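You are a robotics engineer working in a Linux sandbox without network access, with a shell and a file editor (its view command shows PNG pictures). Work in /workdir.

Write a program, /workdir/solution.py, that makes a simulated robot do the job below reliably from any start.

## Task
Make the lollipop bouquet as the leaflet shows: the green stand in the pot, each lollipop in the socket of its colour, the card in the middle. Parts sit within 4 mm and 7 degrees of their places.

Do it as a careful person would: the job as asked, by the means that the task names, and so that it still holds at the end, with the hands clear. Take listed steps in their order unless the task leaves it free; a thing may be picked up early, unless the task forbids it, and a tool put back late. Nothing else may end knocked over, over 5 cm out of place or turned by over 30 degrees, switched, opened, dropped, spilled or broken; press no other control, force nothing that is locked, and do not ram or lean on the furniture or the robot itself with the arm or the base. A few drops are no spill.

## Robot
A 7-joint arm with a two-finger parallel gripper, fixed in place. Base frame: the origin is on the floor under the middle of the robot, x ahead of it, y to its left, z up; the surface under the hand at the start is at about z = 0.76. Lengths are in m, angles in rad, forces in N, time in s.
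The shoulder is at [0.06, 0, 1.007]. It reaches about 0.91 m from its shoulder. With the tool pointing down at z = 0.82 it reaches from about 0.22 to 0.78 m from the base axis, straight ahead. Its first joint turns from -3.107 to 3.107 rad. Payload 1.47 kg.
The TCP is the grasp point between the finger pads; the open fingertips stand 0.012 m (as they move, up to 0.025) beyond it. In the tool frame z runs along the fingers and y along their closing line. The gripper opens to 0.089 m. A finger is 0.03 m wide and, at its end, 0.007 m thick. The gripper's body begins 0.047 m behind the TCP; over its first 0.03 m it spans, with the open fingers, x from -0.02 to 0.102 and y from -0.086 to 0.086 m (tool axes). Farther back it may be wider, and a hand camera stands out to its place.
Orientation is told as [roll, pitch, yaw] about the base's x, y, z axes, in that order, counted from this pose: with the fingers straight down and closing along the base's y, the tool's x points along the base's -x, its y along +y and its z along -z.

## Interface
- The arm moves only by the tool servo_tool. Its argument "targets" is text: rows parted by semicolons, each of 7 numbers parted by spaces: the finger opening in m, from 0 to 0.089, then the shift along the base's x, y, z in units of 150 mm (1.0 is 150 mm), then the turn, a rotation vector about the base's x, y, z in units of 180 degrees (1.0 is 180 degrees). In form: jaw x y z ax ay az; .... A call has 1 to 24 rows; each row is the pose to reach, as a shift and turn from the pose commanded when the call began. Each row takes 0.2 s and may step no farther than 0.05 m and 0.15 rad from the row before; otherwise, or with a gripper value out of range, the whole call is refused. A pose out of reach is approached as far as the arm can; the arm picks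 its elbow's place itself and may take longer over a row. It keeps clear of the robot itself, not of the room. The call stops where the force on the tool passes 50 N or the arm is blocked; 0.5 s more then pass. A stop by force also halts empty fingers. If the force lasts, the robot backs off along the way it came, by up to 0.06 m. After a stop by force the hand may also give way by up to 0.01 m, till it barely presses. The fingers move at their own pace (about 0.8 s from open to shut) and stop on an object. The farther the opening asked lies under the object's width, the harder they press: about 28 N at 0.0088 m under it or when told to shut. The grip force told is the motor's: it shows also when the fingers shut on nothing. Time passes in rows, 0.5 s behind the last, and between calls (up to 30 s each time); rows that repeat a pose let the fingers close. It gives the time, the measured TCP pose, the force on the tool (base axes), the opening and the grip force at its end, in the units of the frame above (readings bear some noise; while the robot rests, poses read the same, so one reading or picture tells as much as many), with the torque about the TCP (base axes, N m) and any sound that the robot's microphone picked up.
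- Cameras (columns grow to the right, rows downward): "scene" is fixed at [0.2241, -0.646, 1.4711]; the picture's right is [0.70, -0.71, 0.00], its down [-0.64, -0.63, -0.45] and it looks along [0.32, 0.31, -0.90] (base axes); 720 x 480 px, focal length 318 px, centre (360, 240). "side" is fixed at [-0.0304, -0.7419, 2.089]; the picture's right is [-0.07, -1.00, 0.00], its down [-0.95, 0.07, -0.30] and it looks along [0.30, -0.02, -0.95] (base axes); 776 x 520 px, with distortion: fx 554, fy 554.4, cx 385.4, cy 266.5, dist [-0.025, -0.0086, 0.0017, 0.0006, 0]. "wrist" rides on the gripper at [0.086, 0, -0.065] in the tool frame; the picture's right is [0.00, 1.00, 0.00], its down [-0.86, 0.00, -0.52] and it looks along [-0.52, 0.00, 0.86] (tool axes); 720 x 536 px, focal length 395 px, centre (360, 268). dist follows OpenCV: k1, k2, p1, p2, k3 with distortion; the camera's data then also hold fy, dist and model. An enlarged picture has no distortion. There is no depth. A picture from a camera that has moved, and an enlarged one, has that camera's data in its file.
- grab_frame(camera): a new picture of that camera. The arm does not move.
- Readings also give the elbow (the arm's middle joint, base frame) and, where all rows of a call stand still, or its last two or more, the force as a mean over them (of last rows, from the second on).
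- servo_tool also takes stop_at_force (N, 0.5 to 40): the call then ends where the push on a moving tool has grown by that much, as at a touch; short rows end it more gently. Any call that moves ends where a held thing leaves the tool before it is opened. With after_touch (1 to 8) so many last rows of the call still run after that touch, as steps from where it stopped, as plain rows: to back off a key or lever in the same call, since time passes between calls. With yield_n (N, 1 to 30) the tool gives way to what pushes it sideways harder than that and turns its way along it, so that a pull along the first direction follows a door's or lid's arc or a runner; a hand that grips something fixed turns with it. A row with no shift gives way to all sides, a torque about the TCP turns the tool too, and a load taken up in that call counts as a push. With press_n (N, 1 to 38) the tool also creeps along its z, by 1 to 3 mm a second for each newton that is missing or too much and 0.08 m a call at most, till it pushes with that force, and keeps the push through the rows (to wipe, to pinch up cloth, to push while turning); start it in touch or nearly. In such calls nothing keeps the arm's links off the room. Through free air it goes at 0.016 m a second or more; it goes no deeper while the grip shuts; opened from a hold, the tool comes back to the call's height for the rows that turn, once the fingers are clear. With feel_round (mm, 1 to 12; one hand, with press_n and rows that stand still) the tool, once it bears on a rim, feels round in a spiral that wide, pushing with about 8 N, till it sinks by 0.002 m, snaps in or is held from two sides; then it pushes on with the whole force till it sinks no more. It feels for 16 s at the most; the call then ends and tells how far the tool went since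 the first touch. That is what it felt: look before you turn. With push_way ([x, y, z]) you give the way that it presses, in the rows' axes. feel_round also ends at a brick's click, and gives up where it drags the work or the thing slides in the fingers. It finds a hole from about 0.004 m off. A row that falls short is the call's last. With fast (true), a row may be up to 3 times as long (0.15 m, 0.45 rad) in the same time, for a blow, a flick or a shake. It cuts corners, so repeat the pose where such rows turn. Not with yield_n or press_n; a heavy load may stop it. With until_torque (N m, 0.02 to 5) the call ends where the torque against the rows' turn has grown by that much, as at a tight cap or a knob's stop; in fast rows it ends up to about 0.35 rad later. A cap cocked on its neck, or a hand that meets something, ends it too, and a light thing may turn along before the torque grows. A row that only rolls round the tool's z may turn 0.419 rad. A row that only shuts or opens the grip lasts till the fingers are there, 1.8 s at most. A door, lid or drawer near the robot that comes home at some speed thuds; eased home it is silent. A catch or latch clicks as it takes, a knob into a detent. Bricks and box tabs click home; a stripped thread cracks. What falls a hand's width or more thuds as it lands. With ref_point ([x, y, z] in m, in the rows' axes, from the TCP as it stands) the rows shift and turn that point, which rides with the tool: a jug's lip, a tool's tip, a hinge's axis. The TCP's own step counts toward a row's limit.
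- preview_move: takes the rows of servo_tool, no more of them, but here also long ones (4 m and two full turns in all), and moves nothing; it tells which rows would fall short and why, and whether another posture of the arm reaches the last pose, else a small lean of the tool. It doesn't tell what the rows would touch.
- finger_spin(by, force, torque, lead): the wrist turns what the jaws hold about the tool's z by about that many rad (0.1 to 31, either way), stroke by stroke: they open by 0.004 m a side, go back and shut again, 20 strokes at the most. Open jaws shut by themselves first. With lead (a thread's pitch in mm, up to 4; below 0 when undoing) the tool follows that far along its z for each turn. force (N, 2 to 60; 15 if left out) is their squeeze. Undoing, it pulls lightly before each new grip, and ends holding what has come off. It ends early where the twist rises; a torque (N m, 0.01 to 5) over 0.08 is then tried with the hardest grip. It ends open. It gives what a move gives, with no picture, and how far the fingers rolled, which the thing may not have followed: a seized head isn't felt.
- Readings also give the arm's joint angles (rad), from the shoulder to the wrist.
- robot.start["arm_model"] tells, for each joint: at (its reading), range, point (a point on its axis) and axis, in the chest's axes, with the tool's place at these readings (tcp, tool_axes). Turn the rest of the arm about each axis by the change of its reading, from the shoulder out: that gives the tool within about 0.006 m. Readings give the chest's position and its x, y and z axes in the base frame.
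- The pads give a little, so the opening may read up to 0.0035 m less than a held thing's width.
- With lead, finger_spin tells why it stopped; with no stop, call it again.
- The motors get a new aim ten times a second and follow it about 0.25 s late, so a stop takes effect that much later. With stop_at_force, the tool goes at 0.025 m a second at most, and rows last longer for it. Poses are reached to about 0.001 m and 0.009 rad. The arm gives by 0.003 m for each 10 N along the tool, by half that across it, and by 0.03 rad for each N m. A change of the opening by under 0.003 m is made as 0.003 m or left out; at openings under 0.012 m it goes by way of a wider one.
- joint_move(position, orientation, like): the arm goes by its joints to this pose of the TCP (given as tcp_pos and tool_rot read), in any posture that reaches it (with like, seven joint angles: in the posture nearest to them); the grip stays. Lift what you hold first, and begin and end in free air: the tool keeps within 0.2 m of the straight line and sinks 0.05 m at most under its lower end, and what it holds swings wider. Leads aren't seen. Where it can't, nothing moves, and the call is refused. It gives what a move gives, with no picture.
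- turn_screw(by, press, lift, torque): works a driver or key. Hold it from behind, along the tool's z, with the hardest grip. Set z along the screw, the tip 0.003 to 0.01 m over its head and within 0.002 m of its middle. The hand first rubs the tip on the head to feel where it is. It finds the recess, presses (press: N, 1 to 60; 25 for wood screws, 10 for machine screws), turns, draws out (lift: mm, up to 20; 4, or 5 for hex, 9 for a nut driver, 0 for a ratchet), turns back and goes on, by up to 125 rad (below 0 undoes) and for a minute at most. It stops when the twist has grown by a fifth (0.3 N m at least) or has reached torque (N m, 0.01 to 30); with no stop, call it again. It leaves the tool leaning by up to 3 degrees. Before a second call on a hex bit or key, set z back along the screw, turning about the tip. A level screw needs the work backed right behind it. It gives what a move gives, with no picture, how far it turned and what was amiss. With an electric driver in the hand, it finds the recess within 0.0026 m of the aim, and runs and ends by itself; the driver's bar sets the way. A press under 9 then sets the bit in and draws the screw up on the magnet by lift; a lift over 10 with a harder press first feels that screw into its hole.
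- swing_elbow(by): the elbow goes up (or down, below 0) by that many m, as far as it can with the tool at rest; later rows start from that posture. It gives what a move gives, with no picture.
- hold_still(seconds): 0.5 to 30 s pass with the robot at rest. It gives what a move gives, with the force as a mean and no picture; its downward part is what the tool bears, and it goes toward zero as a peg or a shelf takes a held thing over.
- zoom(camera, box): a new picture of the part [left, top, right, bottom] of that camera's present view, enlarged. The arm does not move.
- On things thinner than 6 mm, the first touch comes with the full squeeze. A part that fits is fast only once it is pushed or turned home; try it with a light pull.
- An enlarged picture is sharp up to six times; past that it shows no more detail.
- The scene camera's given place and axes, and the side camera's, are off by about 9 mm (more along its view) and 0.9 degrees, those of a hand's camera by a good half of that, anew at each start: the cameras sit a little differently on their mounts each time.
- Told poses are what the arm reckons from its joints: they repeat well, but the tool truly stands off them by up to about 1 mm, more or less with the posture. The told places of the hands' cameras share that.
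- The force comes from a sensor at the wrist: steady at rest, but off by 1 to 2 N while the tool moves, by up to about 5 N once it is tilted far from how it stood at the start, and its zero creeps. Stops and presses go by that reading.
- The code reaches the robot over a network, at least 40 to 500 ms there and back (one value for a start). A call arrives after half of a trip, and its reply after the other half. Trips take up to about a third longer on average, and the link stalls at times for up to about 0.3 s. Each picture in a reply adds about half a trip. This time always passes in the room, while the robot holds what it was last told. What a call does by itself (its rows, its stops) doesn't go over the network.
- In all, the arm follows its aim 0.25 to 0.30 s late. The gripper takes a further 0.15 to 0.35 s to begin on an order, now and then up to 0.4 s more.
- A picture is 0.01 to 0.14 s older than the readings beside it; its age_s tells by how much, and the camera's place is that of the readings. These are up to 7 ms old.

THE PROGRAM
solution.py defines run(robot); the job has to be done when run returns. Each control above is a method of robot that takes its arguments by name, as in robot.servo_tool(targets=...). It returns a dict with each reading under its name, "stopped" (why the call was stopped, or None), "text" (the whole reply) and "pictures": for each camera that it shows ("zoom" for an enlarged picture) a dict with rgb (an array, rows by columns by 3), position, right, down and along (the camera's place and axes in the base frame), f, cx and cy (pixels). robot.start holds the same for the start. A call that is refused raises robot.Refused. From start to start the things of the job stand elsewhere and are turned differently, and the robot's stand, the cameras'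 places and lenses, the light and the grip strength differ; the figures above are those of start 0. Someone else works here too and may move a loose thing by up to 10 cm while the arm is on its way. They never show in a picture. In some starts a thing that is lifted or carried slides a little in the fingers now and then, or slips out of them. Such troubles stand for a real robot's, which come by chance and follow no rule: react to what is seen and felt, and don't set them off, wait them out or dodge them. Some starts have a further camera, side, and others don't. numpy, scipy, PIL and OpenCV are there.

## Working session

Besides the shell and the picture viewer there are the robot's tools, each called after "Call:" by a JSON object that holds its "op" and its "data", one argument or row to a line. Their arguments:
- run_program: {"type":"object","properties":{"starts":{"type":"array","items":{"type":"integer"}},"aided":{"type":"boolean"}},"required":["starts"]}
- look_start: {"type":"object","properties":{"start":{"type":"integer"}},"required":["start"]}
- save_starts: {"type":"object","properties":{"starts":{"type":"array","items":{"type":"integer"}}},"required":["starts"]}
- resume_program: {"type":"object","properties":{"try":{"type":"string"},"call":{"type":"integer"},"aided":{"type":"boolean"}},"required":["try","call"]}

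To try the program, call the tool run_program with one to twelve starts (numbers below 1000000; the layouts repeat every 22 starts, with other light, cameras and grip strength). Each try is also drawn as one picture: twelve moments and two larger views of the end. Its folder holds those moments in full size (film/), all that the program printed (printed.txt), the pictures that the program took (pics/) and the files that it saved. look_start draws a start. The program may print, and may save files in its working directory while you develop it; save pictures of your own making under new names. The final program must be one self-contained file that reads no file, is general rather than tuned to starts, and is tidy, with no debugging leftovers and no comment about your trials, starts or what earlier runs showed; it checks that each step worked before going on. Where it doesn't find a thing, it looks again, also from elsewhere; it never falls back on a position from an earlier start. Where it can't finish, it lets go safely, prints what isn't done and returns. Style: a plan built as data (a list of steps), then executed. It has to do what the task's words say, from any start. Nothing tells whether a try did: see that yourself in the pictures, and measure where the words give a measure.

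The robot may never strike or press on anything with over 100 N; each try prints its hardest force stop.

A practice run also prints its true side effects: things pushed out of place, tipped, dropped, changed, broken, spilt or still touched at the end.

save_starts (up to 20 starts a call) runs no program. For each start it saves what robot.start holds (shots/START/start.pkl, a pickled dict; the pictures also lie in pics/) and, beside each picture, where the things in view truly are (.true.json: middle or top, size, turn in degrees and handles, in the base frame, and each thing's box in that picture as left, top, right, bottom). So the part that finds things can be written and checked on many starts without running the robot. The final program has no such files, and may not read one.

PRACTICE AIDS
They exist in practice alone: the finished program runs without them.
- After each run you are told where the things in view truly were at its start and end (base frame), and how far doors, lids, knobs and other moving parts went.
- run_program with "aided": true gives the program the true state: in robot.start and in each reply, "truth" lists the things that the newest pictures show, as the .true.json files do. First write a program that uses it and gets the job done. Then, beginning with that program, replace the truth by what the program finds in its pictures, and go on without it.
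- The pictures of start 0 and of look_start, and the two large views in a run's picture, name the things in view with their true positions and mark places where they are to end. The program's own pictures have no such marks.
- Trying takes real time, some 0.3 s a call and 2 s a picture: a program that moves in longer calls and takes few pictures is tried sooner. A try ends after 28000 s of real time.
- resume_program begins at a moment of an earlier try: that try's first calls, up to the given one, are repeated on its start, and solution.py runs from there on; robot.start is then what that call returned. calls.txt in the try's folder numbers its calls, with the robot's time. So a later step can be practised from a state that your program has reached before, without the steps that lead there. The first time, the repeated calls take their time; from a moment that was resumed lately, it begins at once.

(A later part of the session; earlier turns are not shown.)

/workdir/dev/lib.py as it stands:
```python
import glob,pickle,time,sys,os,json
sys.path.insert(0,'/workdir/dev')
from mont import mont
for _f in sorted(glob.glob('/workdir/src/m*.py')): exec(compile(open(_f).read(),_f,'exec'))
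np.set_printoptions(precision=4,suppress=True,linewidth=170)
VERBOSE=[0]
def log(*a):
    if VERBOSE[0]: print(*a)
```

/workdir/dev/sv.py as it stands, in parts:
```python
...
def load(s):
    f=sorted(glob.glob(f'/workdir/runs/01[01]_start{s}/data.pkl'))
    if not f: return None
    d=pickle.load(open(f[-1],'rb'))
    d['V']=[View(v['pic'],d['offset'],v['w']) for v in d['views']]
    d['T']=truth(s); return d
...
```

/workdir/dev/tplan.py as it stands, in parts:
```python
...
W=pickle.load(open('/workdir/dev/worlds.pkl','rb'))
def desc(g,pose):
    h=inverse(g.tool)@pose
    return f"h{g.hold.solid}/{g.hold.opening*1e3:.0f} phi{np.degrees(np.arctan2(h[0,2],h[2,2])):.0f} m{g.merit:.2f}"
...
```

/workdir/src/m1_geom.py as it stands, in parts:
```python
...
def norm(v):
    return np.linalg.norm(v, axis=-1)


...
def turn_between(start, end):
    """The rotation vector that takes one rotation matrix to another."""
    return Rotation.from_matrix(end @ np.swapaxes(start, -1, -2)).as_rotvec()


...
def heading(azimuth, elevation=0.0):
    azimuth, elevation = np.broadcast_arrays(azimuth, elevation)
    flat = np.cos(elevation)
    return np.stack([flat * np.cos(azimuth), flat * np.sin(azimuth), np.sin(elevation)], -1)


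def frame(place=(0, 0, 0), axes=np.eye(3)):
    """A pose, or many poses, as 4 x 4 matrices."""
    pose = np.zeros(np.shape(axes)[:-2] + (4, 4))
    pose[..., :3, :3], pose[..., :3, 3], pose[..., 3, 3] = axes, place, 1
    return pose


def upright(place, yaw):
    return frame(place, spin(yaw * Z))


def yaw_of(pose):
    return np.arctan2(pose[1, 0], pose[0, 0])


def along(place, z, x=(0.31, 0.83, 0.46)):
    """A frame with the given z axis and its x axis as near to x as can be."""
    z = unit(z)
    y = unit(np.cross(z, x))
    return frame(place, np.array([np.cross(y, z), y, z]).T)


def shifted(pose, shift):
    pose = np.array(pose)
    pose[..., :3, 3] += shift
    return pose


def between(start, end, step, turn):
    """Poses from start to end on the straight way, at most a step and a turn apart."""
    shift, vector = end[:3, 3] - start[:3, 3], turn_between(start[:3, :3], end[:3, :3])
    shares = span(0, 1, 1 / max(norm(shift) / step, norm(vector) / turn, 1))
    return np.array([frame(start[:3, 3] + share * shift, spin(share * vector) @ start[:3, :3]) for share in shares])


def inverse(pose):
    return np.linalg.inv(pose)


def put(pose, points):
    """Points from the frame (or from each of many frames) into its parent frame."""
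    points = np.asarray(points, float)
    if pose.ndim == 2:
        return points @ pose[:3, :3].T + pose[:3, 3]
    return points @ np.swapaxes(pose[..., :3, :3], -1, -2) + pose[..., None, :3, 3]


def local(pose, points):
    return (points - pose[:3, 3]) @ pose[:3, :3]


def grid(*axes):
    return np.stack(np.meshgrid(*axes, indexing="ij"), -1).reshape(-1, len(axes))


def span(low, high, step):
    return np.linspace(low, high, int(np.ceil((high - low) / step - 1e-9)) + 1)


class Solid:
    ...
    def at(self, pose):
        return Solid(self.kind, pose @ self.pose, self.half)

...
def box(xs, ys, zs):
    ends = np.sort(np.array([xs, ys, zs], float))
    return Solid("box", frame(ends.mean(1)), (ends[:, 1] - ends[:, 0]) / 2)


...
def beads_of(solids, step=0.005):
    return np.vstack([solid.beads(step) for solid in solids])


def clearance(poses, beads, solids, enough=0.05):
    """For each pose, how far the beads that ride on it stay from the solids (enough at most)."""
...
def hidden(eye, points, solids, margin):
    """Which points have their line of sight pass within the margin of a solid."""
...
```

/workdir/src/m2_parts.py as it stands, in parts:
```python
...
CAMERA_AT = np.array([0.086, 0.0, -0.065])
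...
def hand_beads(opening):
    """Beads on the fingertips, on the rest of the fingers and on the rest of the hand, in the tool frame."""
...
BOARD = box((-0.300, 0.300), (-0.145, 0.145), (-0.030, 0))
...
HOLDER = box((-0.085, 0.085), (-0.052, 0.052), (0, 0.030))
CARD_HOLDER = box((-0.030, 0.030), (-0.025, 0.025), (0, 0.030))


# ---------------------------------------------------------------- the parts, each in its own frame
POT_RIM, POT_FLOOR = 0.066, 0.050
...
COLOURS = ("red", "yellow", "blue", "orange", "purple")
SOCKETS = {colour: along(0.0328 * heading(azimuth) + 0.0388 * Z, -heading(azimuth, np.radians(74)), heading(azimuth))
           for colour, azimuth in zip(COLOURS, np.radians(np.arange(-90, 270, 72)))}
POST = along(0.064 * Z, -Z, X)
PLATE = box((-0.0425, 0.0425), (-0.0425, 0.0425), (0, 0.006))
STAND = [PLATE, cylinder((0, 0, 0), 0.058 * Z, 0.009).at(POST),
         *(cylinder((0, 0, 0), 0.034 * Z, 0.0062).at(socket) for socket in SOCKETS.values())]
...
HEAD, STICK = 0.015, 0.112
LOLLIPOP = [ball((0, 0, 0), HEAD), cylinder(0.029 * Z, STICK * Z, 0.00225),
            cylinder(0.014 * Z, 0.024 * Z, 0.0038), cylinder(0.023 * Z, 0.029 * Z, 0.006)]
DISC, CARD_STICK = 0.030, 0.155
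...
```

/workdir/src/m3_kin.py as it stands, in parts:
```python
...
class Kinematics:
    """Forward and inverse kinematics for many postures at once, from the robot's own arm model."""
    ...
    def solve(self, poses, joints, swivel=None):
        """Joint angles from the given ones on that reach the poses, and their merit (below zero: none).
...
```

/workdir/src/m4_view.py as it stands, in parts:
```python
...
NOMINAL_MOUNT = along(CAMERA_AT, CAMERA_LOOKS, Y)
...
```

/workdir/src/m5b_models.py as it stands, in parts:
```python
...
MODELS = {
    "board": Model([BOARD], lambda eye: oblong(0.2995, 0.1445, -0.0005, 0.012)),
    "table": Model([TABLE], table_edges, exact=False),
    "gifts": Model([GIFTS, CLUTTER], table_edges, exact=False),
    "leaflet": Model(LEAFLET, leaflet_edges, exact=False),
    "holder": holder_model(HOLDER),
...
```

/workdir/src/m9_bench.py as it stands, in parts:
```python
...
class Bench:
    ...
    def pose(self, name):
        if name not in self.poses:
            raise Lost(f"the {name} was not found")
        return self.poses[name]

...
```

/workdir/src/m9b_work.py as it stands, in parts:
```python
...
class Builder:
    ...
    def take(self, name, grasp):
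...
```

View /workdir/pics/a.png

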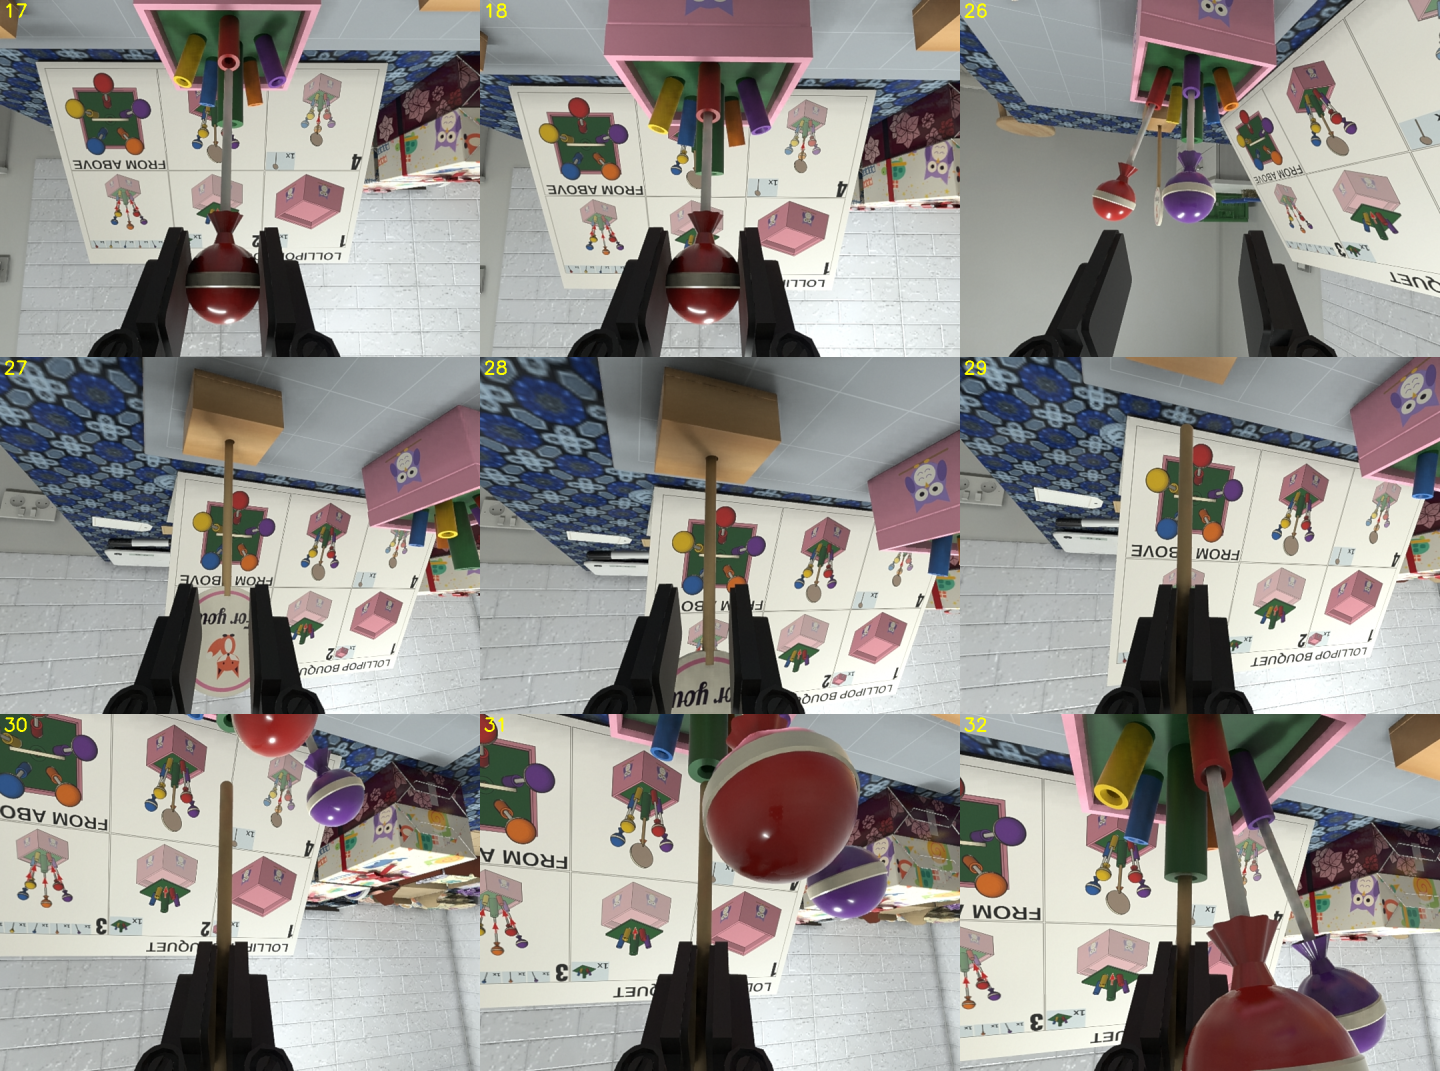

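```bash
cd /workdir; cat > src/m8_plan.py <<'E'


# ---------------------------------------------------------------- ways to hold the parts, and places for them

# A hold grips one of a part's solids. It offers a grasp for each mix of its options, of which the first are the best:
# the tool's azimuth, lean and slant about an axis in degrees, a station on that axis, its x and its z in the tool frame.
Hold = namedtuple("Hold", "solid axis opening width cost options")
ALL_ROUND = range(0, 360, 12)
HEAD_SLANTS = -48, -54, -42, -36, -30, -20, -10, 0, 10, 20


def plumb(pose):
    return along(pose[:3, 3], -Z, pose[:3, 2])


LOLLIPOP_HOLDS = [
    Hold(0, plumb, 0.046, 0.030, 0.0, (ALL_ROUND, (0, 8, -8), HEAD_SLANTS, [0], (-0.007, 0, 0.007), (0.016, 0.019))),
    Hold(0, plumb, 0.038, 0.030, 0.5, (ALL_ROUND, (0, 10, -10, 18, -18, 25, -25), HEAD_SLANTS, [0],
                                       (-0.007, -0.010, 0, 0.010), (0.016, 0.019, 0.0215))),
    Hold(1, np.array, 0.014, 0.0045, 1.0, (ALL_ROUND, [0], (84, 90, 96, 78, 102, 66, 114, 54),
                                           span(0.047, 0.107, 0.010), [0], (0.017, 0.019, 0.021, 0.0225)))]
POST_HOLD = Hold(1, lambda pose: pose @ POST, 0.036, 0.018, 0.0,
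                 (ALL_ROUND, (0, 10, -10), (0, 8, -8, 16, -16, 24, -24, 32, -32), (0.011, 0.007), [0], [0.015]))
CARD_STICK_HOLD = Hold(1, np.array, 0.020, 0.0058, 0.0,
                       (ALL_ROUND, [0], (35, 42, 28, 50, 58, 65), (0.066, 0.058, 0.050, 0.074), [0], (0.016, 0.020)))
CARD_FACE_HOLD = Hold(0, np.array, 0.030, 0.004, 0.0, ((0, 180), [0], (0, *range(-60, 50, 10)), (-0.008, -0.016), [0], [0.018]))
HOLDS = {"stand": [POST_HOLD], "card": [CARD_STICK_HOLD], **dict.fromkeys(COLOURS, LOLLIPOP_HOLDS)}
TIPS = {"stand": 0 * Z, "card": CARD_STICK * Z, **dict.fromkeys(COLOURS, STICK * Z)}


def tools_for(hold, pose):
    """The tool poses that a hold offers on a part at this pose, and their costs."""
    rows = grid(*hold.options)
    axes = Rotation.from_euler("ZXY", rows[:, :3] * [1, 1, -1], degrees=True).as_matrix()
    places = rows[:, 3:4] * Z - rows[:, 4:5] * axes[:, :, 0] - rows[:, 5:6] * axes[:, :, 2]
    return hold.axis(pose) @ frame(places, axes), hold.cost + np.abs(rows - rows[0]) @ [0, 0.02, 0.012, 12, 15, 120]


# A berth is where a part goes: its seats there, all as good, and the way in, both in the frame of the host.
# The last stretch of the way, the depth, lies in a hole.
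Berth = namedtuple("Berth", "host seats way depth")


def berth_in_hole(host, mouth, depth, length, rolls):
    seats = [mouth @ upright((depth - length) * Z, roll) for roll in np.radians(rolls)]
    return Berth(host, np.array(seats), mouth[:3, 2], depth)


BERTHS = {
    "stand": Berth("pot", np.array([upright(POT_FLOOR * Z, k * np.pi / 2) for k in range(4)]), -Z, POT_RIM - POT_FLOOR),
    "card": berth_in_hole("stand", POST, POST_DEPTH, CARD_STICK, [0]),
    **{colour: berth_in_hole("stand", SOCKETS[colour], SOCKET_DEPTH, STICK, ALL_ROUND) for colour in COLOURS}}

# The lollipops leave the hand no room to follow the card all the way down the post.
CARD_ENTRY = berth_in_hole("stand", POST, 0.030, CARD_STICK, range(-42, 43, 6))
CARD_HOME = berth_in_hole("card holder", CARD_HOLE, 0.025, CARD_STICK, range(-42, 43, 6))


# ---------------------------------------------------------------- choosing grasps and seats

FLOOR = ("board", "table")
Grasp = namedtuple("Grasp", "hold tool hover posture merit")
Delivery = namedtuple("Delivery", "grasp seat posture merit")


def solids_of(poses, names=None, but=()):
    return [solid.at(pose) for name, pose in poses.items() if name in (names or poses) and name not in but
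            for solid in MODELS[name].bulk]


def stands_in_hole(pose):
    return pose[2, 2] < -0.9


def way_out(pose):
    """The shift that takes a part up."""
    return -0.08 * pose[:3, 2] if stands_in_hole(pose) else 0.08 * Z


def hover_over(tools, way, depth):
    """The shift from a seat to where the hand camera has both part and host in sight."""
    return -(depth + 0.035) * way - 0.035 * tools[..., :3, 2]


class Planner:
    """Rates the ways to take a part and to bring it to a berth, with all other things where they are."""

    def __init__(self, kinematics, poses, name, failed=()):
        self.kinematics, self.poses, self.name, self.failed = kinematics, poses, name, failed
        self.pose = poses[name]
        self.floor = solids_of(poses, FLOOR)
        self.others = solids_of(poses, but=(name, *FLOOR))
        self.beads = beads_of(MODELS[name].bulk, 0.004)

    def elbow_room(self, tools, shifts, opening, own=()):
        """How freely the hand passes from the tool poses by these shifts: 1 at best, below 0 not at all."""
        tips, blades, body = hand_beads(opening)
        tests = [(tips, self.floor, 0.0005, 0.002), (tips, own, 0.001, 0.003), (tips, self.others, 0.0012, 0.010),
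                 (blades, own, 0.001, 0.003), (blades, self.others, 0.0012, 0.010),
                 (body, own, 0.003, 0.006), (body, self.others, 0.004, 0.022), (body, self.floor, 0.005, 0.012)]
        merit = np.ones(len(tools))
        for shift, (beads, solids, least, ample) in itertools.product(shifts, tests):
            left = merit > 0
            room = clearance(shifted(tools, shift)[left], beads, solids, ample)
            merit[left] = np.minimum(merit[left], (room - least) / (ample - least))
        return merit

    def reach(self, tools, shifts):
        """The postures at the first shift, and how easily the arm goes on from there by the others."""
        postures, merit = self.kinematics.postures(shifted(tools, shifts[0]))
        joints = postures
        for shift in shifts:
            joints, ease = self.kinematics.solve(shifted(tools, shift), joints)
            room = self.kinematics.clearance(joints, self.floor + self.others)
            merit = np.min([merit, ease, 8 * (room - 0.012)], 0)
        return postures, np.minimum(merit / 0.25 - 0.1, 1)

    def pinned_by(self):
        """The lollipops that lie on the part."""
        drops = [frame(-share * way_out(self.pose)) for share in span(0.04, 1, 0.025)]
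        own, beads = solids_of(self.poses, [self.name]), beads_of(LOLLIPOP, 0.002)
        return [colour for colour in COLOURS if colour != self.name and colour in self.poses
                and clearance(drops @ self.poses[colour], beads, own).min() < -0.002]

    def tip_shows(self, held):
        """For each pose of the part in the hand, whether the hand camera sees its tip from above."""
        tips = local(NOMINAL_MOUNT, put(held, [TIPS[self.name]])[:, 0])
        right, down = (tips[:, :2] / np.maximum(tips[:, 2:], 1e-3)).T
        return (np.abs(right) < 0.5) & (down > -0.62) & (down < 0.05) & (np.abs(held[:, 2, 2]) > 0.4)

    def grasps(self, hold, lift, aimed=False):
        """Grasps of this hold that allow the lift, about the best first; aimed ones keep the tip in sight."""
        tools, costs = tools_for(hold, self.pose)
        for tool in self.failed:
            costs += (norm(tools[:, :3, 3] - tool[:3, 3]) < 0.01) & (norm(turn_between(tools[:, :3, :3], tool[:3, :3])) < 0.3)
        own = [solid.at(self.pose) for index, solid in enumerate(MODELS[self.name].bulk) if index != hold.solid]
        order = np.argsort(costs, kind="stable")
        order = order[(tools[order, 2, 2] < -0.3) & (self.tip_shows(inverse(tools[order]) @ self.pose) | (not aimed))]
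        for first in range(0, len(order), 500):
            some, cost = tools[order[first:first + 500]], costs[order[first:first + 500]]
            hover = -0.065 * some[:, :3, 2] if stands_in_hole(self.pose) else np.tile(0.08 * Z, (len(some), 1))
            room = self.elbow_room(some, [share * hover for share in (0, 0.2, 0.45, 0.7, 1)], hold.opening, own)
            left = np.flatnonzero(room > 0)
            room[left] = np.min([room[left], self.elbow_room(some[left], [0], hold.width, own),
                                 self.elbow_room(some[left], [lift / 2, lift], hold.width)], 0)
            left = np.flatnonzero(room > 0)
            if len(left):
                postures, ease = self.reach(some[left], [hover[left], 0, lift])
                merit = room[left] + ease - cost[left]
                for k in np.argsort(-merit):
                    if ease[k] > 0:
                        yield Grasp(hold, some[left[k]], hover[left[k]], postures[k], merit[k])

    def delivery(self, grasps, berth):
        """The best of these grasps (of one hold) with its best seat in the berth, or None."""
        hold, host = grasps[0].hold, self.poses[berth.host]
        pairs = grid(range(len(grasps)), range(len(berth.seats)))
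        goals, way = host @ berth.seats[pairs[:, 1]], host[:3, :3] @ berth.way
        tools = goals @ inverse(self.pose) @ np.array([grasp.tool for grasp in grasps])[pairs[:, 0]]
        hover, back = hover_over(tools, way, berth.depth), -0.06 * tools[:, :3, 2]
        inward = [0, -berth.depth * way, (hover - berth.depth * way) / 2, hover]
        room = np.minimum(self.elbow_room(tools, inward, hold.width),
                          self.elbow_room(tools, [0, back / 3, back], hold.opening))
        bystanders = solids_of(self.poses, but=(self.name, berth.host, "pot", *FLOOR))
        for shift in inward:
            room = np.minimum(room, 150 * (clearance(shifted(goals, shift), self.beads, bystanders, 0.01) - 0.002))
        left = np.flatnonzero(room > 0)
        if not len(left):
            return None
        postures, ease = self.reach(tools[left], [hover[left], -berth.depth * way, 0, back[left]])
        starts = [grasps[k] for k in pairs[left, 0]]
        merit = room[left] + ease + [start.merit for start in starts]
        merit -= 0.08 * np.abs(postures - [start.posture for start in starts]).max(1)
        if berth.depth:
            mouth = put(goals[0], TIPS[self.name]) - (berth.depth + 0.012) * way
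            eyes = put(tools[left], [CAMERA_AT])[:, 0] - (berth.depth + 0.005) * way
            merit -= sum(0.5 * hidden(mouth, eyes, bystanders, margin) for margin in (0.003, 0.007, 0.012))
        best = np.where(ease > 0, merit, -np.inf).argmax()
        seat = berth.seats[pairs[left[best], 1]]
        return Delivery(starts[best], seat, postures[best], merit[best]) if ease[best] > 0 else None

    def choose(self, berth):
        """The best way to take the part and bring it to the berth, or None."""
        best = None
        for hold in HOLDS[self.name]:
            grasps = self.grasps(hold, way_out(self.pose), aimed=berth.depth > 0)
            for _ in range(5):
                if best and best.merit > 3.2 - hold.cost:
                    return best
                some = list(itertools.islice(grasps, max(4, 180 // len(berth.seats))))
                delivery = some and self.delivery(some, berth)
                if delivery and (not best or delivery.merit > best.merit):
                    best = delivery
                if not some or (best and best.merit > some[-1].merit + 1.5):
                    break
        return best

    def turning_grasp(self, goal):
        """A grasp with which the card can be turned to the goal where it stands, or None."""
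        for hold in (CARD_FACE_HOLD, CARD_STICK_HOLD):
            for grasp in itertools.islice(self.grasps(hold, 0 * Z), 40):
                tool = goal @ inverse(self.pose) @ grasp.tool
                path = np.vstack([between(grasp.tool, tool, 0.02, 0.15), [shifted(tool, -0.06 * tool[:3, 2])]])
                if min(self.elbow_room(path, [0], hold.opening).min(), self.kinematics.solve(path, grasp.posture)[1].min()) > 0.02:
                    return grasp
        return None

    def clearing(self):
        """A berth of free places on the board from which a lying lollipop is easy to take."""
        board, hold = self.poses["board"], LOLLIPOP_HOLDS[0]
        spots = np.array([along((x, y, HEAD + 0.0015), heading(yaw, -0.11), Z) for x, y, yaw in
                          grid(span(-0.26, 0.26, 0.04), span(-0.11, 0.11, 0.037), np.radians(range(0, 360, 30)))])
        spots = spots[(np.abs(put(spots, [STICK * Z])[:, 0, :2]) < BOARD.half[:2] - 0.008).all(1)]
        room = clearance(board @ spots, self.beads, self.others)
        spots = spots[np.argsort(-room)[:160]]
        tools = board @ spots @ inverse(spots[0]) @ tools_for(hold, spots[0])[0][0]
        merit = self.elbow_room(tools, [0, 0.04 * Z], hold.opening) + np.sort(room)[::-1][:160] / 0.05
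        merit += self.reach(tools, [0.08 * Z, 0])[1] + np.random.default_rng(0).uniform(0, 0.3, len(spots))
        rolls = [upright((0, 0, 0), roll) for roll in (0, 0.3, -0.3, 0.6, -0.6)]
        return Berth("board", np.array([spot @ roll for spot in spots[np.argsort(-merit)[:16]] for roll in rolls]), -Z, 0.0)
E
python3 - <<'E'
p='/workdir/src/m2_parts.py'; s=open(p).read()
s=s.replace('''POST = along(0.064 * Z, -Z, X)
''','''POST = along(0.064 * Z, -Z, X)
SOCKET_DEPTH, POST_DEPTH = 0.032, 0.0585
''')
s=s.replace('''CARD_HOLDER = box((-0.030, 0.030), (-0.025, 0.025), (0, 0.030))
''','''CARD_HOLDER = box((-0.030, 0.030), (-0.025, 0.025), (0, 0.030))
CARD_HOLE = along(0.030 * Z, -Z, X)
''')
open(p,'w').write(s)
E
cat > dev/tcard.py <<'E'
from tplan import *
for s in range(12):
    P0=dict(W[s]); P0['gifts']=P0['table']; kin=Kinematics(pickle.load(open(f'/workdir/shots/{s}/start.pkl','rb')))
    b=BERTHS['stand']; seats=P0['pot']@b.seats; order=np.argsort(-seats[:,:3,1]@P0['board'][:3,1]); out=[]
    for k in order[:3]:
        P=dict(P0); P['stand']=seats[k]
        for c in COLOURS: P[c]=P['stand']@BERTHS[c].seats[0]
        d=Planner(kin,P,'card').choose(CARD_ENTRY)
        goal=P['stand']@BERTHS['card'].seats[0]
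        o=f"yaw{np.degrees(yaw_of(inverse(P['board'])@seats[k])):.0f}: "
        if d:
            o+=f"{desc(d.grasp,P['card'])} tot{d.merit:.2f} roll{np.degrees(yaw_of(inverse(POST)@d.seat)):.0f}"
            P['card']=goal@upright((0,0,0),yaw_of(inverse(POST)@d.seat))
        else: P['card']=goal; o+='none'
        g=Planner(kin,P,'card').turning_grasp(goal)
        out.append(o+' turn '+(desc(g,P['card']) if g else 'none'))
    print(s,round(norm((P0['pot'][:3,3]-kin.shoulder)[:2]),2),' | '.join(out))
E
cd dev; python3 tcard.py
```

```text
0 0.69 yaw0: h1/20 phi42 m1.92 tot3.08 roll-30 turn h0/30 phi-30 m1.64 | yaw-90: h1/20 phi42 m1.92 tot2.81 roll-30 turn h0/30 phi-20 m1.76 | yaw90: h1/20 phi42 m1.92 tot3.06 roll42 turn h0/30 phi-20 m1.76
1 0.64 yaw-9: h1/20 phi42 m1.92 tot3.08 roll-42 turn h0/30 phi10 m1.88 | yaw81: h1/20 phi42 m1.92 tot3.07 roll42 turn h0/30 phi-10 m1.88 | yaw-99: h1/20 phi42 m1.92 tot2.82 roll-30 turn h0/30 phi-10 m1.88
2 0.61 yaw13: h1/20 phi42 m1.92 tot3.06 roll-30 turn h0/30 phi0 m2.00 | yaw-77: h1/20 phi42 m1.92 tot2.82 roll36 turn h0/30 phi0 m2.00 | yaw103: h1/20 phi42 m1.92 tot3.04 roll42 turn h0/30 phi0 m2.00
3 0.62 yaw13: h1/20 phi42 m1.92 tot3.07 roll-30 turn h0/30 phi0 m2.00 | yaw-77: h1/20 phi42 m1.92 tot2.80 roll-30 turn h0/30 phi0 m2.00 | yaw103: h1/20 phi42 m1.92 tot3.05 roll42 turn h0/30 phi0 m2.00
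4 0.6 yaw-23: h1/20 phi42 m1.92 tot3.06 roll-42 turn h0/30 phi0 m2.00 | yaw67: h1/20 phi42 m1.92 tot3.06 roll42 turn h0/30 phi0 m2.00 | yaw-113: h1/20 phi42 m1.92 tot2.84 roll-30 turn h0/30 phi0 m2.00
5 0.61 yaw28: h1/20 phi42 m1.86 tot2.99 roll18 turn h0/30 phi0 m2.00 | yaw-62: h1/20 phi50 m1.72 tot2.79 roll30 turn h0/30 phi0 m2.00 | yaw118: h1/20 phi42 m1.83 tot2.19 roll42 turn h0/30 phi0 m2.00
6 0.61 yaw-5: h1/20 phi42 m1.92 tot3.08 roll-42 turn h0/30 phi0 m2.00 | yaw85: h1/20 phi42 m1.92 tot3.07 roll42 turn h0/30 phi0 m2.00 | yaw-95: h1/20 phi42 m1.92 tot2.83 roll-30 turn h0/30 phi0 m2.00
7 0.71 yaw42: h1/20 phi50 m1.41 tot2.21 roll42 turn h0/30 phi-30 m1.64 | yaw-48: h1/20 phi50 m1.67 tot2.94 roll-18 turn none | yaw132: none turn h0/30 phi-50 m1.40
8 0.61 yaw-23: h1/20 phi42 m1.92 tot3.06 roll-42 turn h0/30 phi0 m2.00 | yaw67: h1/20 phi42 m1.92 tot3.08 roll42 turn h0/30 phi0 m2.00 | yaw-113: h1/20 phi42 m1.92 tot2.86 roll-30 turn h0/30 phi0 m2.00
9 0.48 yaw11: h1/20 phi42 m1.92 tot3.07 roll-30 turn h0/30 phi0 m2.00 | yaw-79: h1/20 phi42 m1.92 tot2.91 roll42 turn h0/30 phi0 m2.00 | yaw101: h1/20 phi42 m1.92 tot3.05 roll42 turn h0/30 phi0 m2.00
10 0.7 yaw10: h1/20 phi50 m1.30 tot2.58 roll-18 turn h0/30 phi20 m1.76 | yaw-80: h1/20 phi58 m1.63 tot2.50 roll-6 turn h0/30 phi-20 m1.76 | yaw100: none turn h0/30 phi20 m1.76
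11 0.58 yaw-2: h1/20 phi42 m1.92 tot3.07 roll-30 turn h0/30 phi0 m2.00 | yaw88: h1/20 phi42 m1.92 tot3.05 roll42 turn h0/30 phi0 m2.00 | yaw-92: h1/20 phi42 m1.92 tot2.84 roll-30 turn h0/30 phi0 m2.00
```

```bash
cd /workdir; ls; ls src dev runs; wc -l src/*.py; cat src/m0*.py src/m1*.py src/m2*.py
```

```text
dev
pics
runs
shots
solution.py
src
start0
dev:
b1.py
band.py
base.py
cal.pkl
dbg1.py
dbg2.py
devlog.py
g1.py
g1b.py
g2.py
geo.py
h1.py
h2.py
h3.py
ih.py
lib.py
mont.py
p1.py
p2.py
p3.py
p4.py
p5.py
p6.py
p7.py
rv.py
sv.py
tcard.py
tfind.py
tplan.py
worlds.pkl

runs:
002_start1
003_start0
004_start0
005_start0
006_start0
007_start0
008_start0
009_start0
009_start3
010_start0
010_start1
010_start10
010_start11
010_start2
010_start3
010_start4
010_start5
010_start6
010_start7
010_start8
010_start9
011_start9
012_start0
013_start0

src:
m0_head.py
m1_geom.py
m2_parts.py
m3_kin.py
m4_view.py
m5_fit.py
m5b_models.py
m6_find.py
m7_arm.py
m8_plan.py
m9_bench.py
m9b_work.py
   11 src/m0_head.py
  184 src/m1_geom.py
   78 src/m2_parts.py
   97 src/m3_kin.py
  112 src/m4_view.py
  158 src/m5_fit.py
   83 src/m5b_models.py
  179 src/m6_find.py
  130 src/m7_arm.py
  220 src/m8_plan.py
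  119 src/m9_bench.py
  128 src/m9b_work.py
 1499 total
"""Builds the lollipop bouquet."""
import copy
import itertools
from collections import namedtuple
from functools import cached_property, lru_cache

import cv2
import numpy as np
from scipy.ndimage import gaussian_filter1d
from scipy.optimize import least_squares
from scipy.spatial.transform import Rotation


# ---------------------------------------------------------------- geometry

X, Y, Z = np.eye(3)


def norm(v):
    return np.linalg.norm(v, axis=-1)


def unit(v):
    v = np.asarray(v, float)
    return v / np.maximum(norm(v), 1e-12)[..., None]


def spin(vector):
    return Rotation.from_rotvec(vector).as_matrix()


def turn_between(start, end):
    """The rotation vector that takes one rotation matrix to another."""
    return Rotation.from_matrix(end @ np.swapaxes(start, -1, -2)).as_rotvec()


def angle(a, b):
    return np.arccos(np.clip(unit(a) @ unit(b), -1, 1))


def heading(azimuth, elevation=0.0):
    azimuth, elevation = np.broadcast_arrays(azimuth, elevation)
    flat = np.cos(elevation)
    return np.stack([flat * np.cos(azimuth), flat * np.sin(azimuth), np.sin(elevation)], -1)


def frame(place=(0, 0, 0), axes=np.eye(3)):
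    """A pose, or many poses, as 4 x 4 matrices."""
    pose = np.zeros(np.shape(axes)[:-2] + (4, 4))
    pose[..., :3, :3], pose[..., :3, 3], pose[..., 3, 3] = axes, place, 1
    return pose


def upright(place, yaw):
    return frame(place, spin(yaw * Z))


def yaw_of(pose):
    return np.arctan2(pose[1, 0], pose[0, 0])


def along(place, z, x=(0.31, 0.83, 0.46)):
    """A frame with the given z axis and its x axis as near to x as can be."""
    z = unit(z)
    y = unit(np.cross(z, x))
    return frame(place, np.array([np.cross(y, z), y, z]).T)


def shifted(pose, shift):
    pose = np.array(pose)
    pose[..., :3, 3] += shift
    return pose


def between(start, end, step, turn):
    """Poses from start to end on the straight way, at most a step and a turn apart."""
    shift, vector = end[:3, 3] - start[:3, 3], turn_between(start[:3, :3], end[:3, :3])
    shares = span(0, 1, 1 / max(norm(shift) / step, norm(vector) / turn, 1))
    return np.array([frame(start[:3, 3] + share * shift, spin(share * vector) @ start[:3, :3]) for share in shares])


def inverse(pose):
    return np.linalg.inv(pose)


def put(pose, points):
    """Points from the frame (or from each of many frames) into its parent frame."""
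    points = np.asarray(points, float)
    if pose.ndim == 2:
        return points @ pose[:3, :3].T + pose[:3, 3]
    return points @ np.swapaxes(pose[..., :3, :3], -1, -2) + pose[..., None, :3, 3]


def local(pose, points):
    return (points - pose[:3, 3]) @ pose[:3, :3]


def grid(*axes):
    return np.stack(np.meshgrid(*axes, indexing="ij"), -1).reshape(-1, len(axes))


def span(low, high, step):
    return np.linspace(low, high, int(np.ceil((high - low) / step - 1e-9)) + 1)


class Solid:
    """A box, a cylinder (about its z) or a ball, given by its pose and half sizes."""

    def __init__(self, kind, pose, half):
        self.kind, self.pose, self.half = kind, pose, np.array(half, float)

    def at(self, pose):
        return Solid(self.kind, pose @ self.pose, self.half)

    def gap(self, points):
        """Signed distance of the points."""
        p = local(self.pose, points)
        if self.kind == "ball":
            return norm(p) - self.half[0]
        if self.kind == "cylinder":
            over = [np.hypot(p[..., 0], p[..., 1]) - self.half[0], np.abs(p[..., 2]) - self.half[2]]
        else:
            over = [np.abs(p[..., k]) - self.half[k] for k in range(3)]
        outside = np.sqrt(sum(np.maximum(d, 0) ** 2 for d in over))
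        return outside + np.minimum(np.maximum.reduce(over), 0)

    def line_gap(self, starts, ends):
        """The least signed distance along each segment."""
        low, high = np.zeros(len(starts)), np.ones(len(starts))
        for _ in range(12):
            middle = (low + high) / 2
            gaps = self.gap(starts + (middle + [[-1e-4], [1e-4]])[..., None] * (ends - starts))
            rising = gaps[1] > gaps[0]
            low, high = np.where(rising, low, middle), np.where(rising, middle, high)
        return gaps.min(0)

    def beads(self, step):
        """Rows of (x, y, z, radius): small balls that trace the solid's surface."""
        hx, hy, hz = self.half
        if self.kind == "ball":
            points, radius = np.zeros((1, 3)), hx
        elif self.kind == "cylinder" and hz > hx:
            points, radius = np.outer(span(hx - hz, hz - hx, step), Z), hx
        elif self.kind == "cylinder":
            rings = grid(span(0, 2 * np.pi, step / hx), [hx - hz, hx / 2, 0])
            points, radius = heading(rings[:, 0]) * rings[:, 1:], hz
        else:
            points, radius = grid(*(span(-h, h, step) for h in self.half)), 0.0
            points = points[(np.abs(points) > self.half - 1e-9).any(1)]
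        return np.c_[put(self.pose, points), np.full(len(points), radius)]


def box(xs, ys, zs):
    ends = np.sort(np.array([xs, ys, zs], float))
    return Solid("box", frame(ends.mean(1)), (ends[:, 1] - ends[:, 0]) / 2)


def cylinder(a, b, radius):
    a, b = np.asarray(a, float), np.asarray(b, float)
    return Solid("cylinder", along((a + b) / 2, b - a), [radius, radius, norm(b - a) / 2])


def ball(centre, radius):
    return Solid("ball", frame(centre), [radius] * 3)


def beads_of(solids, step=0.005):
    return np.vstack([solid.beads(step) for solid in solids])


def clearance(poses, beads, solids, enough=0.05):
    """For each pose, how far the beads that ride on it stay from the solids (enough at most)."""
    poses = np.asarray(poses).reshape(-1, 4, 4)
    least = np.full(len(poses), enough)
    middle = beads[:, :3].mean(0)
    reach = (norm(beads[:, :3] - middle) + beads[:, 3]).max()
    middles, points = put(poses, middle[None])[:, 0], put(poses, beads[:, :3])
    for solid in solids:
        near = solid.gap(middles) - reach < least
        if near.any():
            least[near] = np.minimum(least[near], (solid.gap(points[near]) - beads[:, 3]).min(1))
    return least


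def hidden(eye, points, solids, margin):
    """Which points have their line of sight pass within the margin of a solid."""
    starts = points + 0.002 * unit(eye - points)
    middle = points.mean(0)
    spread = norm(points - middle).max()
    result = np.zeros(len(points), bool)
    sight = np.linspace(middle, eye, 24)
    for solid in solids:
        if solid.gap(sight).min() < spread + norm(sight[1] - sight[0]):
            result |= solid.line_gap(starts, eye) < margin
    return result


# ---------------------------------------------------------------- the hand

CAMERA_AT = np.array([0.086, 0.0, -0.065])
CAMERA_LOOKS = unit([-0.516, 0.0, 0.856])
WIDE_OPEN = 0.0885


def fingertip(opening):
    """How far the fingertips stand beyond the TCP; the fingers swing on 55 mm links."""
    return np.sqrt(0.055 ** 2 - (opening / 2 - 0.009) ** 2) - 0.030


def finger_solids(opening):
    y, z = opening / 2, fingertip(opening)
    solids = []
    for side in (1, -1):
        solids += [box((-0.0158, 0.0158), (side * y, side * (y + 0.007)), (z - 0.040, z)),
                   box((-0.009, 0.009), (side * y, side * (y + 0.0135)), (z - 0.040, z - 0.006)),
                   box((-0.016, 0.016), (side * y, side * (y + 0.019)), (z - 0.055, z - 0.038)),
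                   box((-0.012, 0.012), (side * y, side * (y + 0.035)), (z - 0.066, z - 0.050)),
                   box((-0.010, 0.010), (side * y, side * (0.061 + 0.64 * y)), (-0.090, z - 0.060))]
    return solids


@lru_cache(None)
def hand_beads(opening):
    """Beads on the fingertips, on the rest of the fingers and on the rest of the hand, in the tool frame."""
    body = [box((-0.021, 0.021), (-0.050, 0.050), (-0.075, -0.047)),
            box((-0.038, 0.038), (-0.050, 0.050), (-0.150, -0.075)),
            box((-0.053, -0.030), (-0.022, 0.022), (-0.112, -0.066)),
            box((0.066, 0.112), (-0.016, 0.016), (-0.095, -0.047)),
            cylinder((0.03, 0, -0.125), (0.09, 0, -0.08), 0.010),
            cylinder((0, -0.055, -0.165), (0, 0.055, -0.165), 0.012)]
    fingers = finger_solids(opening)
    blades = beads_of(fingers[0:2] + fingers[5:7], 0.0055)
    tip = blades[:, 2] > fingertip(opening) - 0.0061
    return blades[tip], blades[~tip], beads_of(fingers[2:5] + fingers[7:] + body, 0.013)


# ---------------------------------------------------------------- the workplace

# The board's frame lies in the middle of its top, with y away from the robot. The table's frame lies near it.
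BOARD_TOP = 0.769
BOARD = box((-0.300, 0.300), (-0.145, 0.145), (-0.030, 0))
TABLE = box((-1.200, 0.430), (-0.195, 0.900), (-0.060, -0.009))
GIFTS = box((-0.387, -0.214), (0.163, 0.520), (-0.009, 0.130))
CLUTTER = box((-1.200, 0.430), (0.300, 0.900), (-0.009, 0.130))
LEAFLET_LEAN = frame((0, 0, -0.009), spin(-0.525 * X))
LEAFLET = [box((-0.215, 0.215), (-0.003, 0.100), (0, 0.310)).at(LEAFLET_LEAN)]
HOLDER = box((-0.085, 0.085), (-0.052, 0.052), (0, 0.030))
CARD_HOLDER = box((-0.030, 0.030), (-0.025, 0.025), (0, 0.030))
CARD_HOLE = along(0.030 * Z, -Z, X)


# ---------------------------------------------------------------- the parts, each in its own frame

POT_RIM, POT_FLOOR = 0.066, 0.050
POT = [box((-0.049, 0.049), (-0.049, 0.049), (0, POT_FLOOR))] + [
    box((0.043, 0.049), (-0.049, 0.049), (POT_FLOOR, POT_RIM)).at(upright((0, 0, 0), k * np.pi / 2)) for k in range(4)]

# A socket's frame lies in its mouth, with z into the hole.
COLOURS = ("red", "yellow", "blue", "orange", "purple")
SOCKETS = {colour: along(0.0328 * heading(azimuth) + 0.0388 * Z, -heading(azimuth, np.radians(74)), heading(azimuth))
           for colour, azimuth in zip(COLOURS, np.radians(np.arange(-90, 270, 72)))}
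POST = along(0.064 * Z, -Z, X)
SOCKET_DEPTH, POST_DEPTH = 0.032, 0.0585
PLATE = box((-0.0425, 0.0425), (-0.0425, 0.0425), (0, 0.006))
STAND = [PLATE, cylinder((0, 0, 0), 0.058 * Z, 0.009).at(POST),
         *(cylinder((0, 0, 0), 0.034 * Z, 0.0062).at(socket) for socket in SOCKETS.values())]

# Lollipop and card have their frame in the middle of head and disc, with z along the stick.
HEAD, STICK = 0.015, 0.112
LOLLIPOP = [ball((0, 0, 0), HEAD), cylinder(0.029 * Z, STICK * Z, 0.00225),
            cylinder(0.014 * Z, 0.024 * Z, 0.0038), cylinder(0.023 * Z, 0.029 * Z, 0.006)]
DISC, CARD_STICK = 0.030, 0.155
CARD = [cylinder(-0.002 * Y, 0.002 * Y, DISC), cylinder(0.028 * Z, CARD_STICK * Z, 0.0029)]
```

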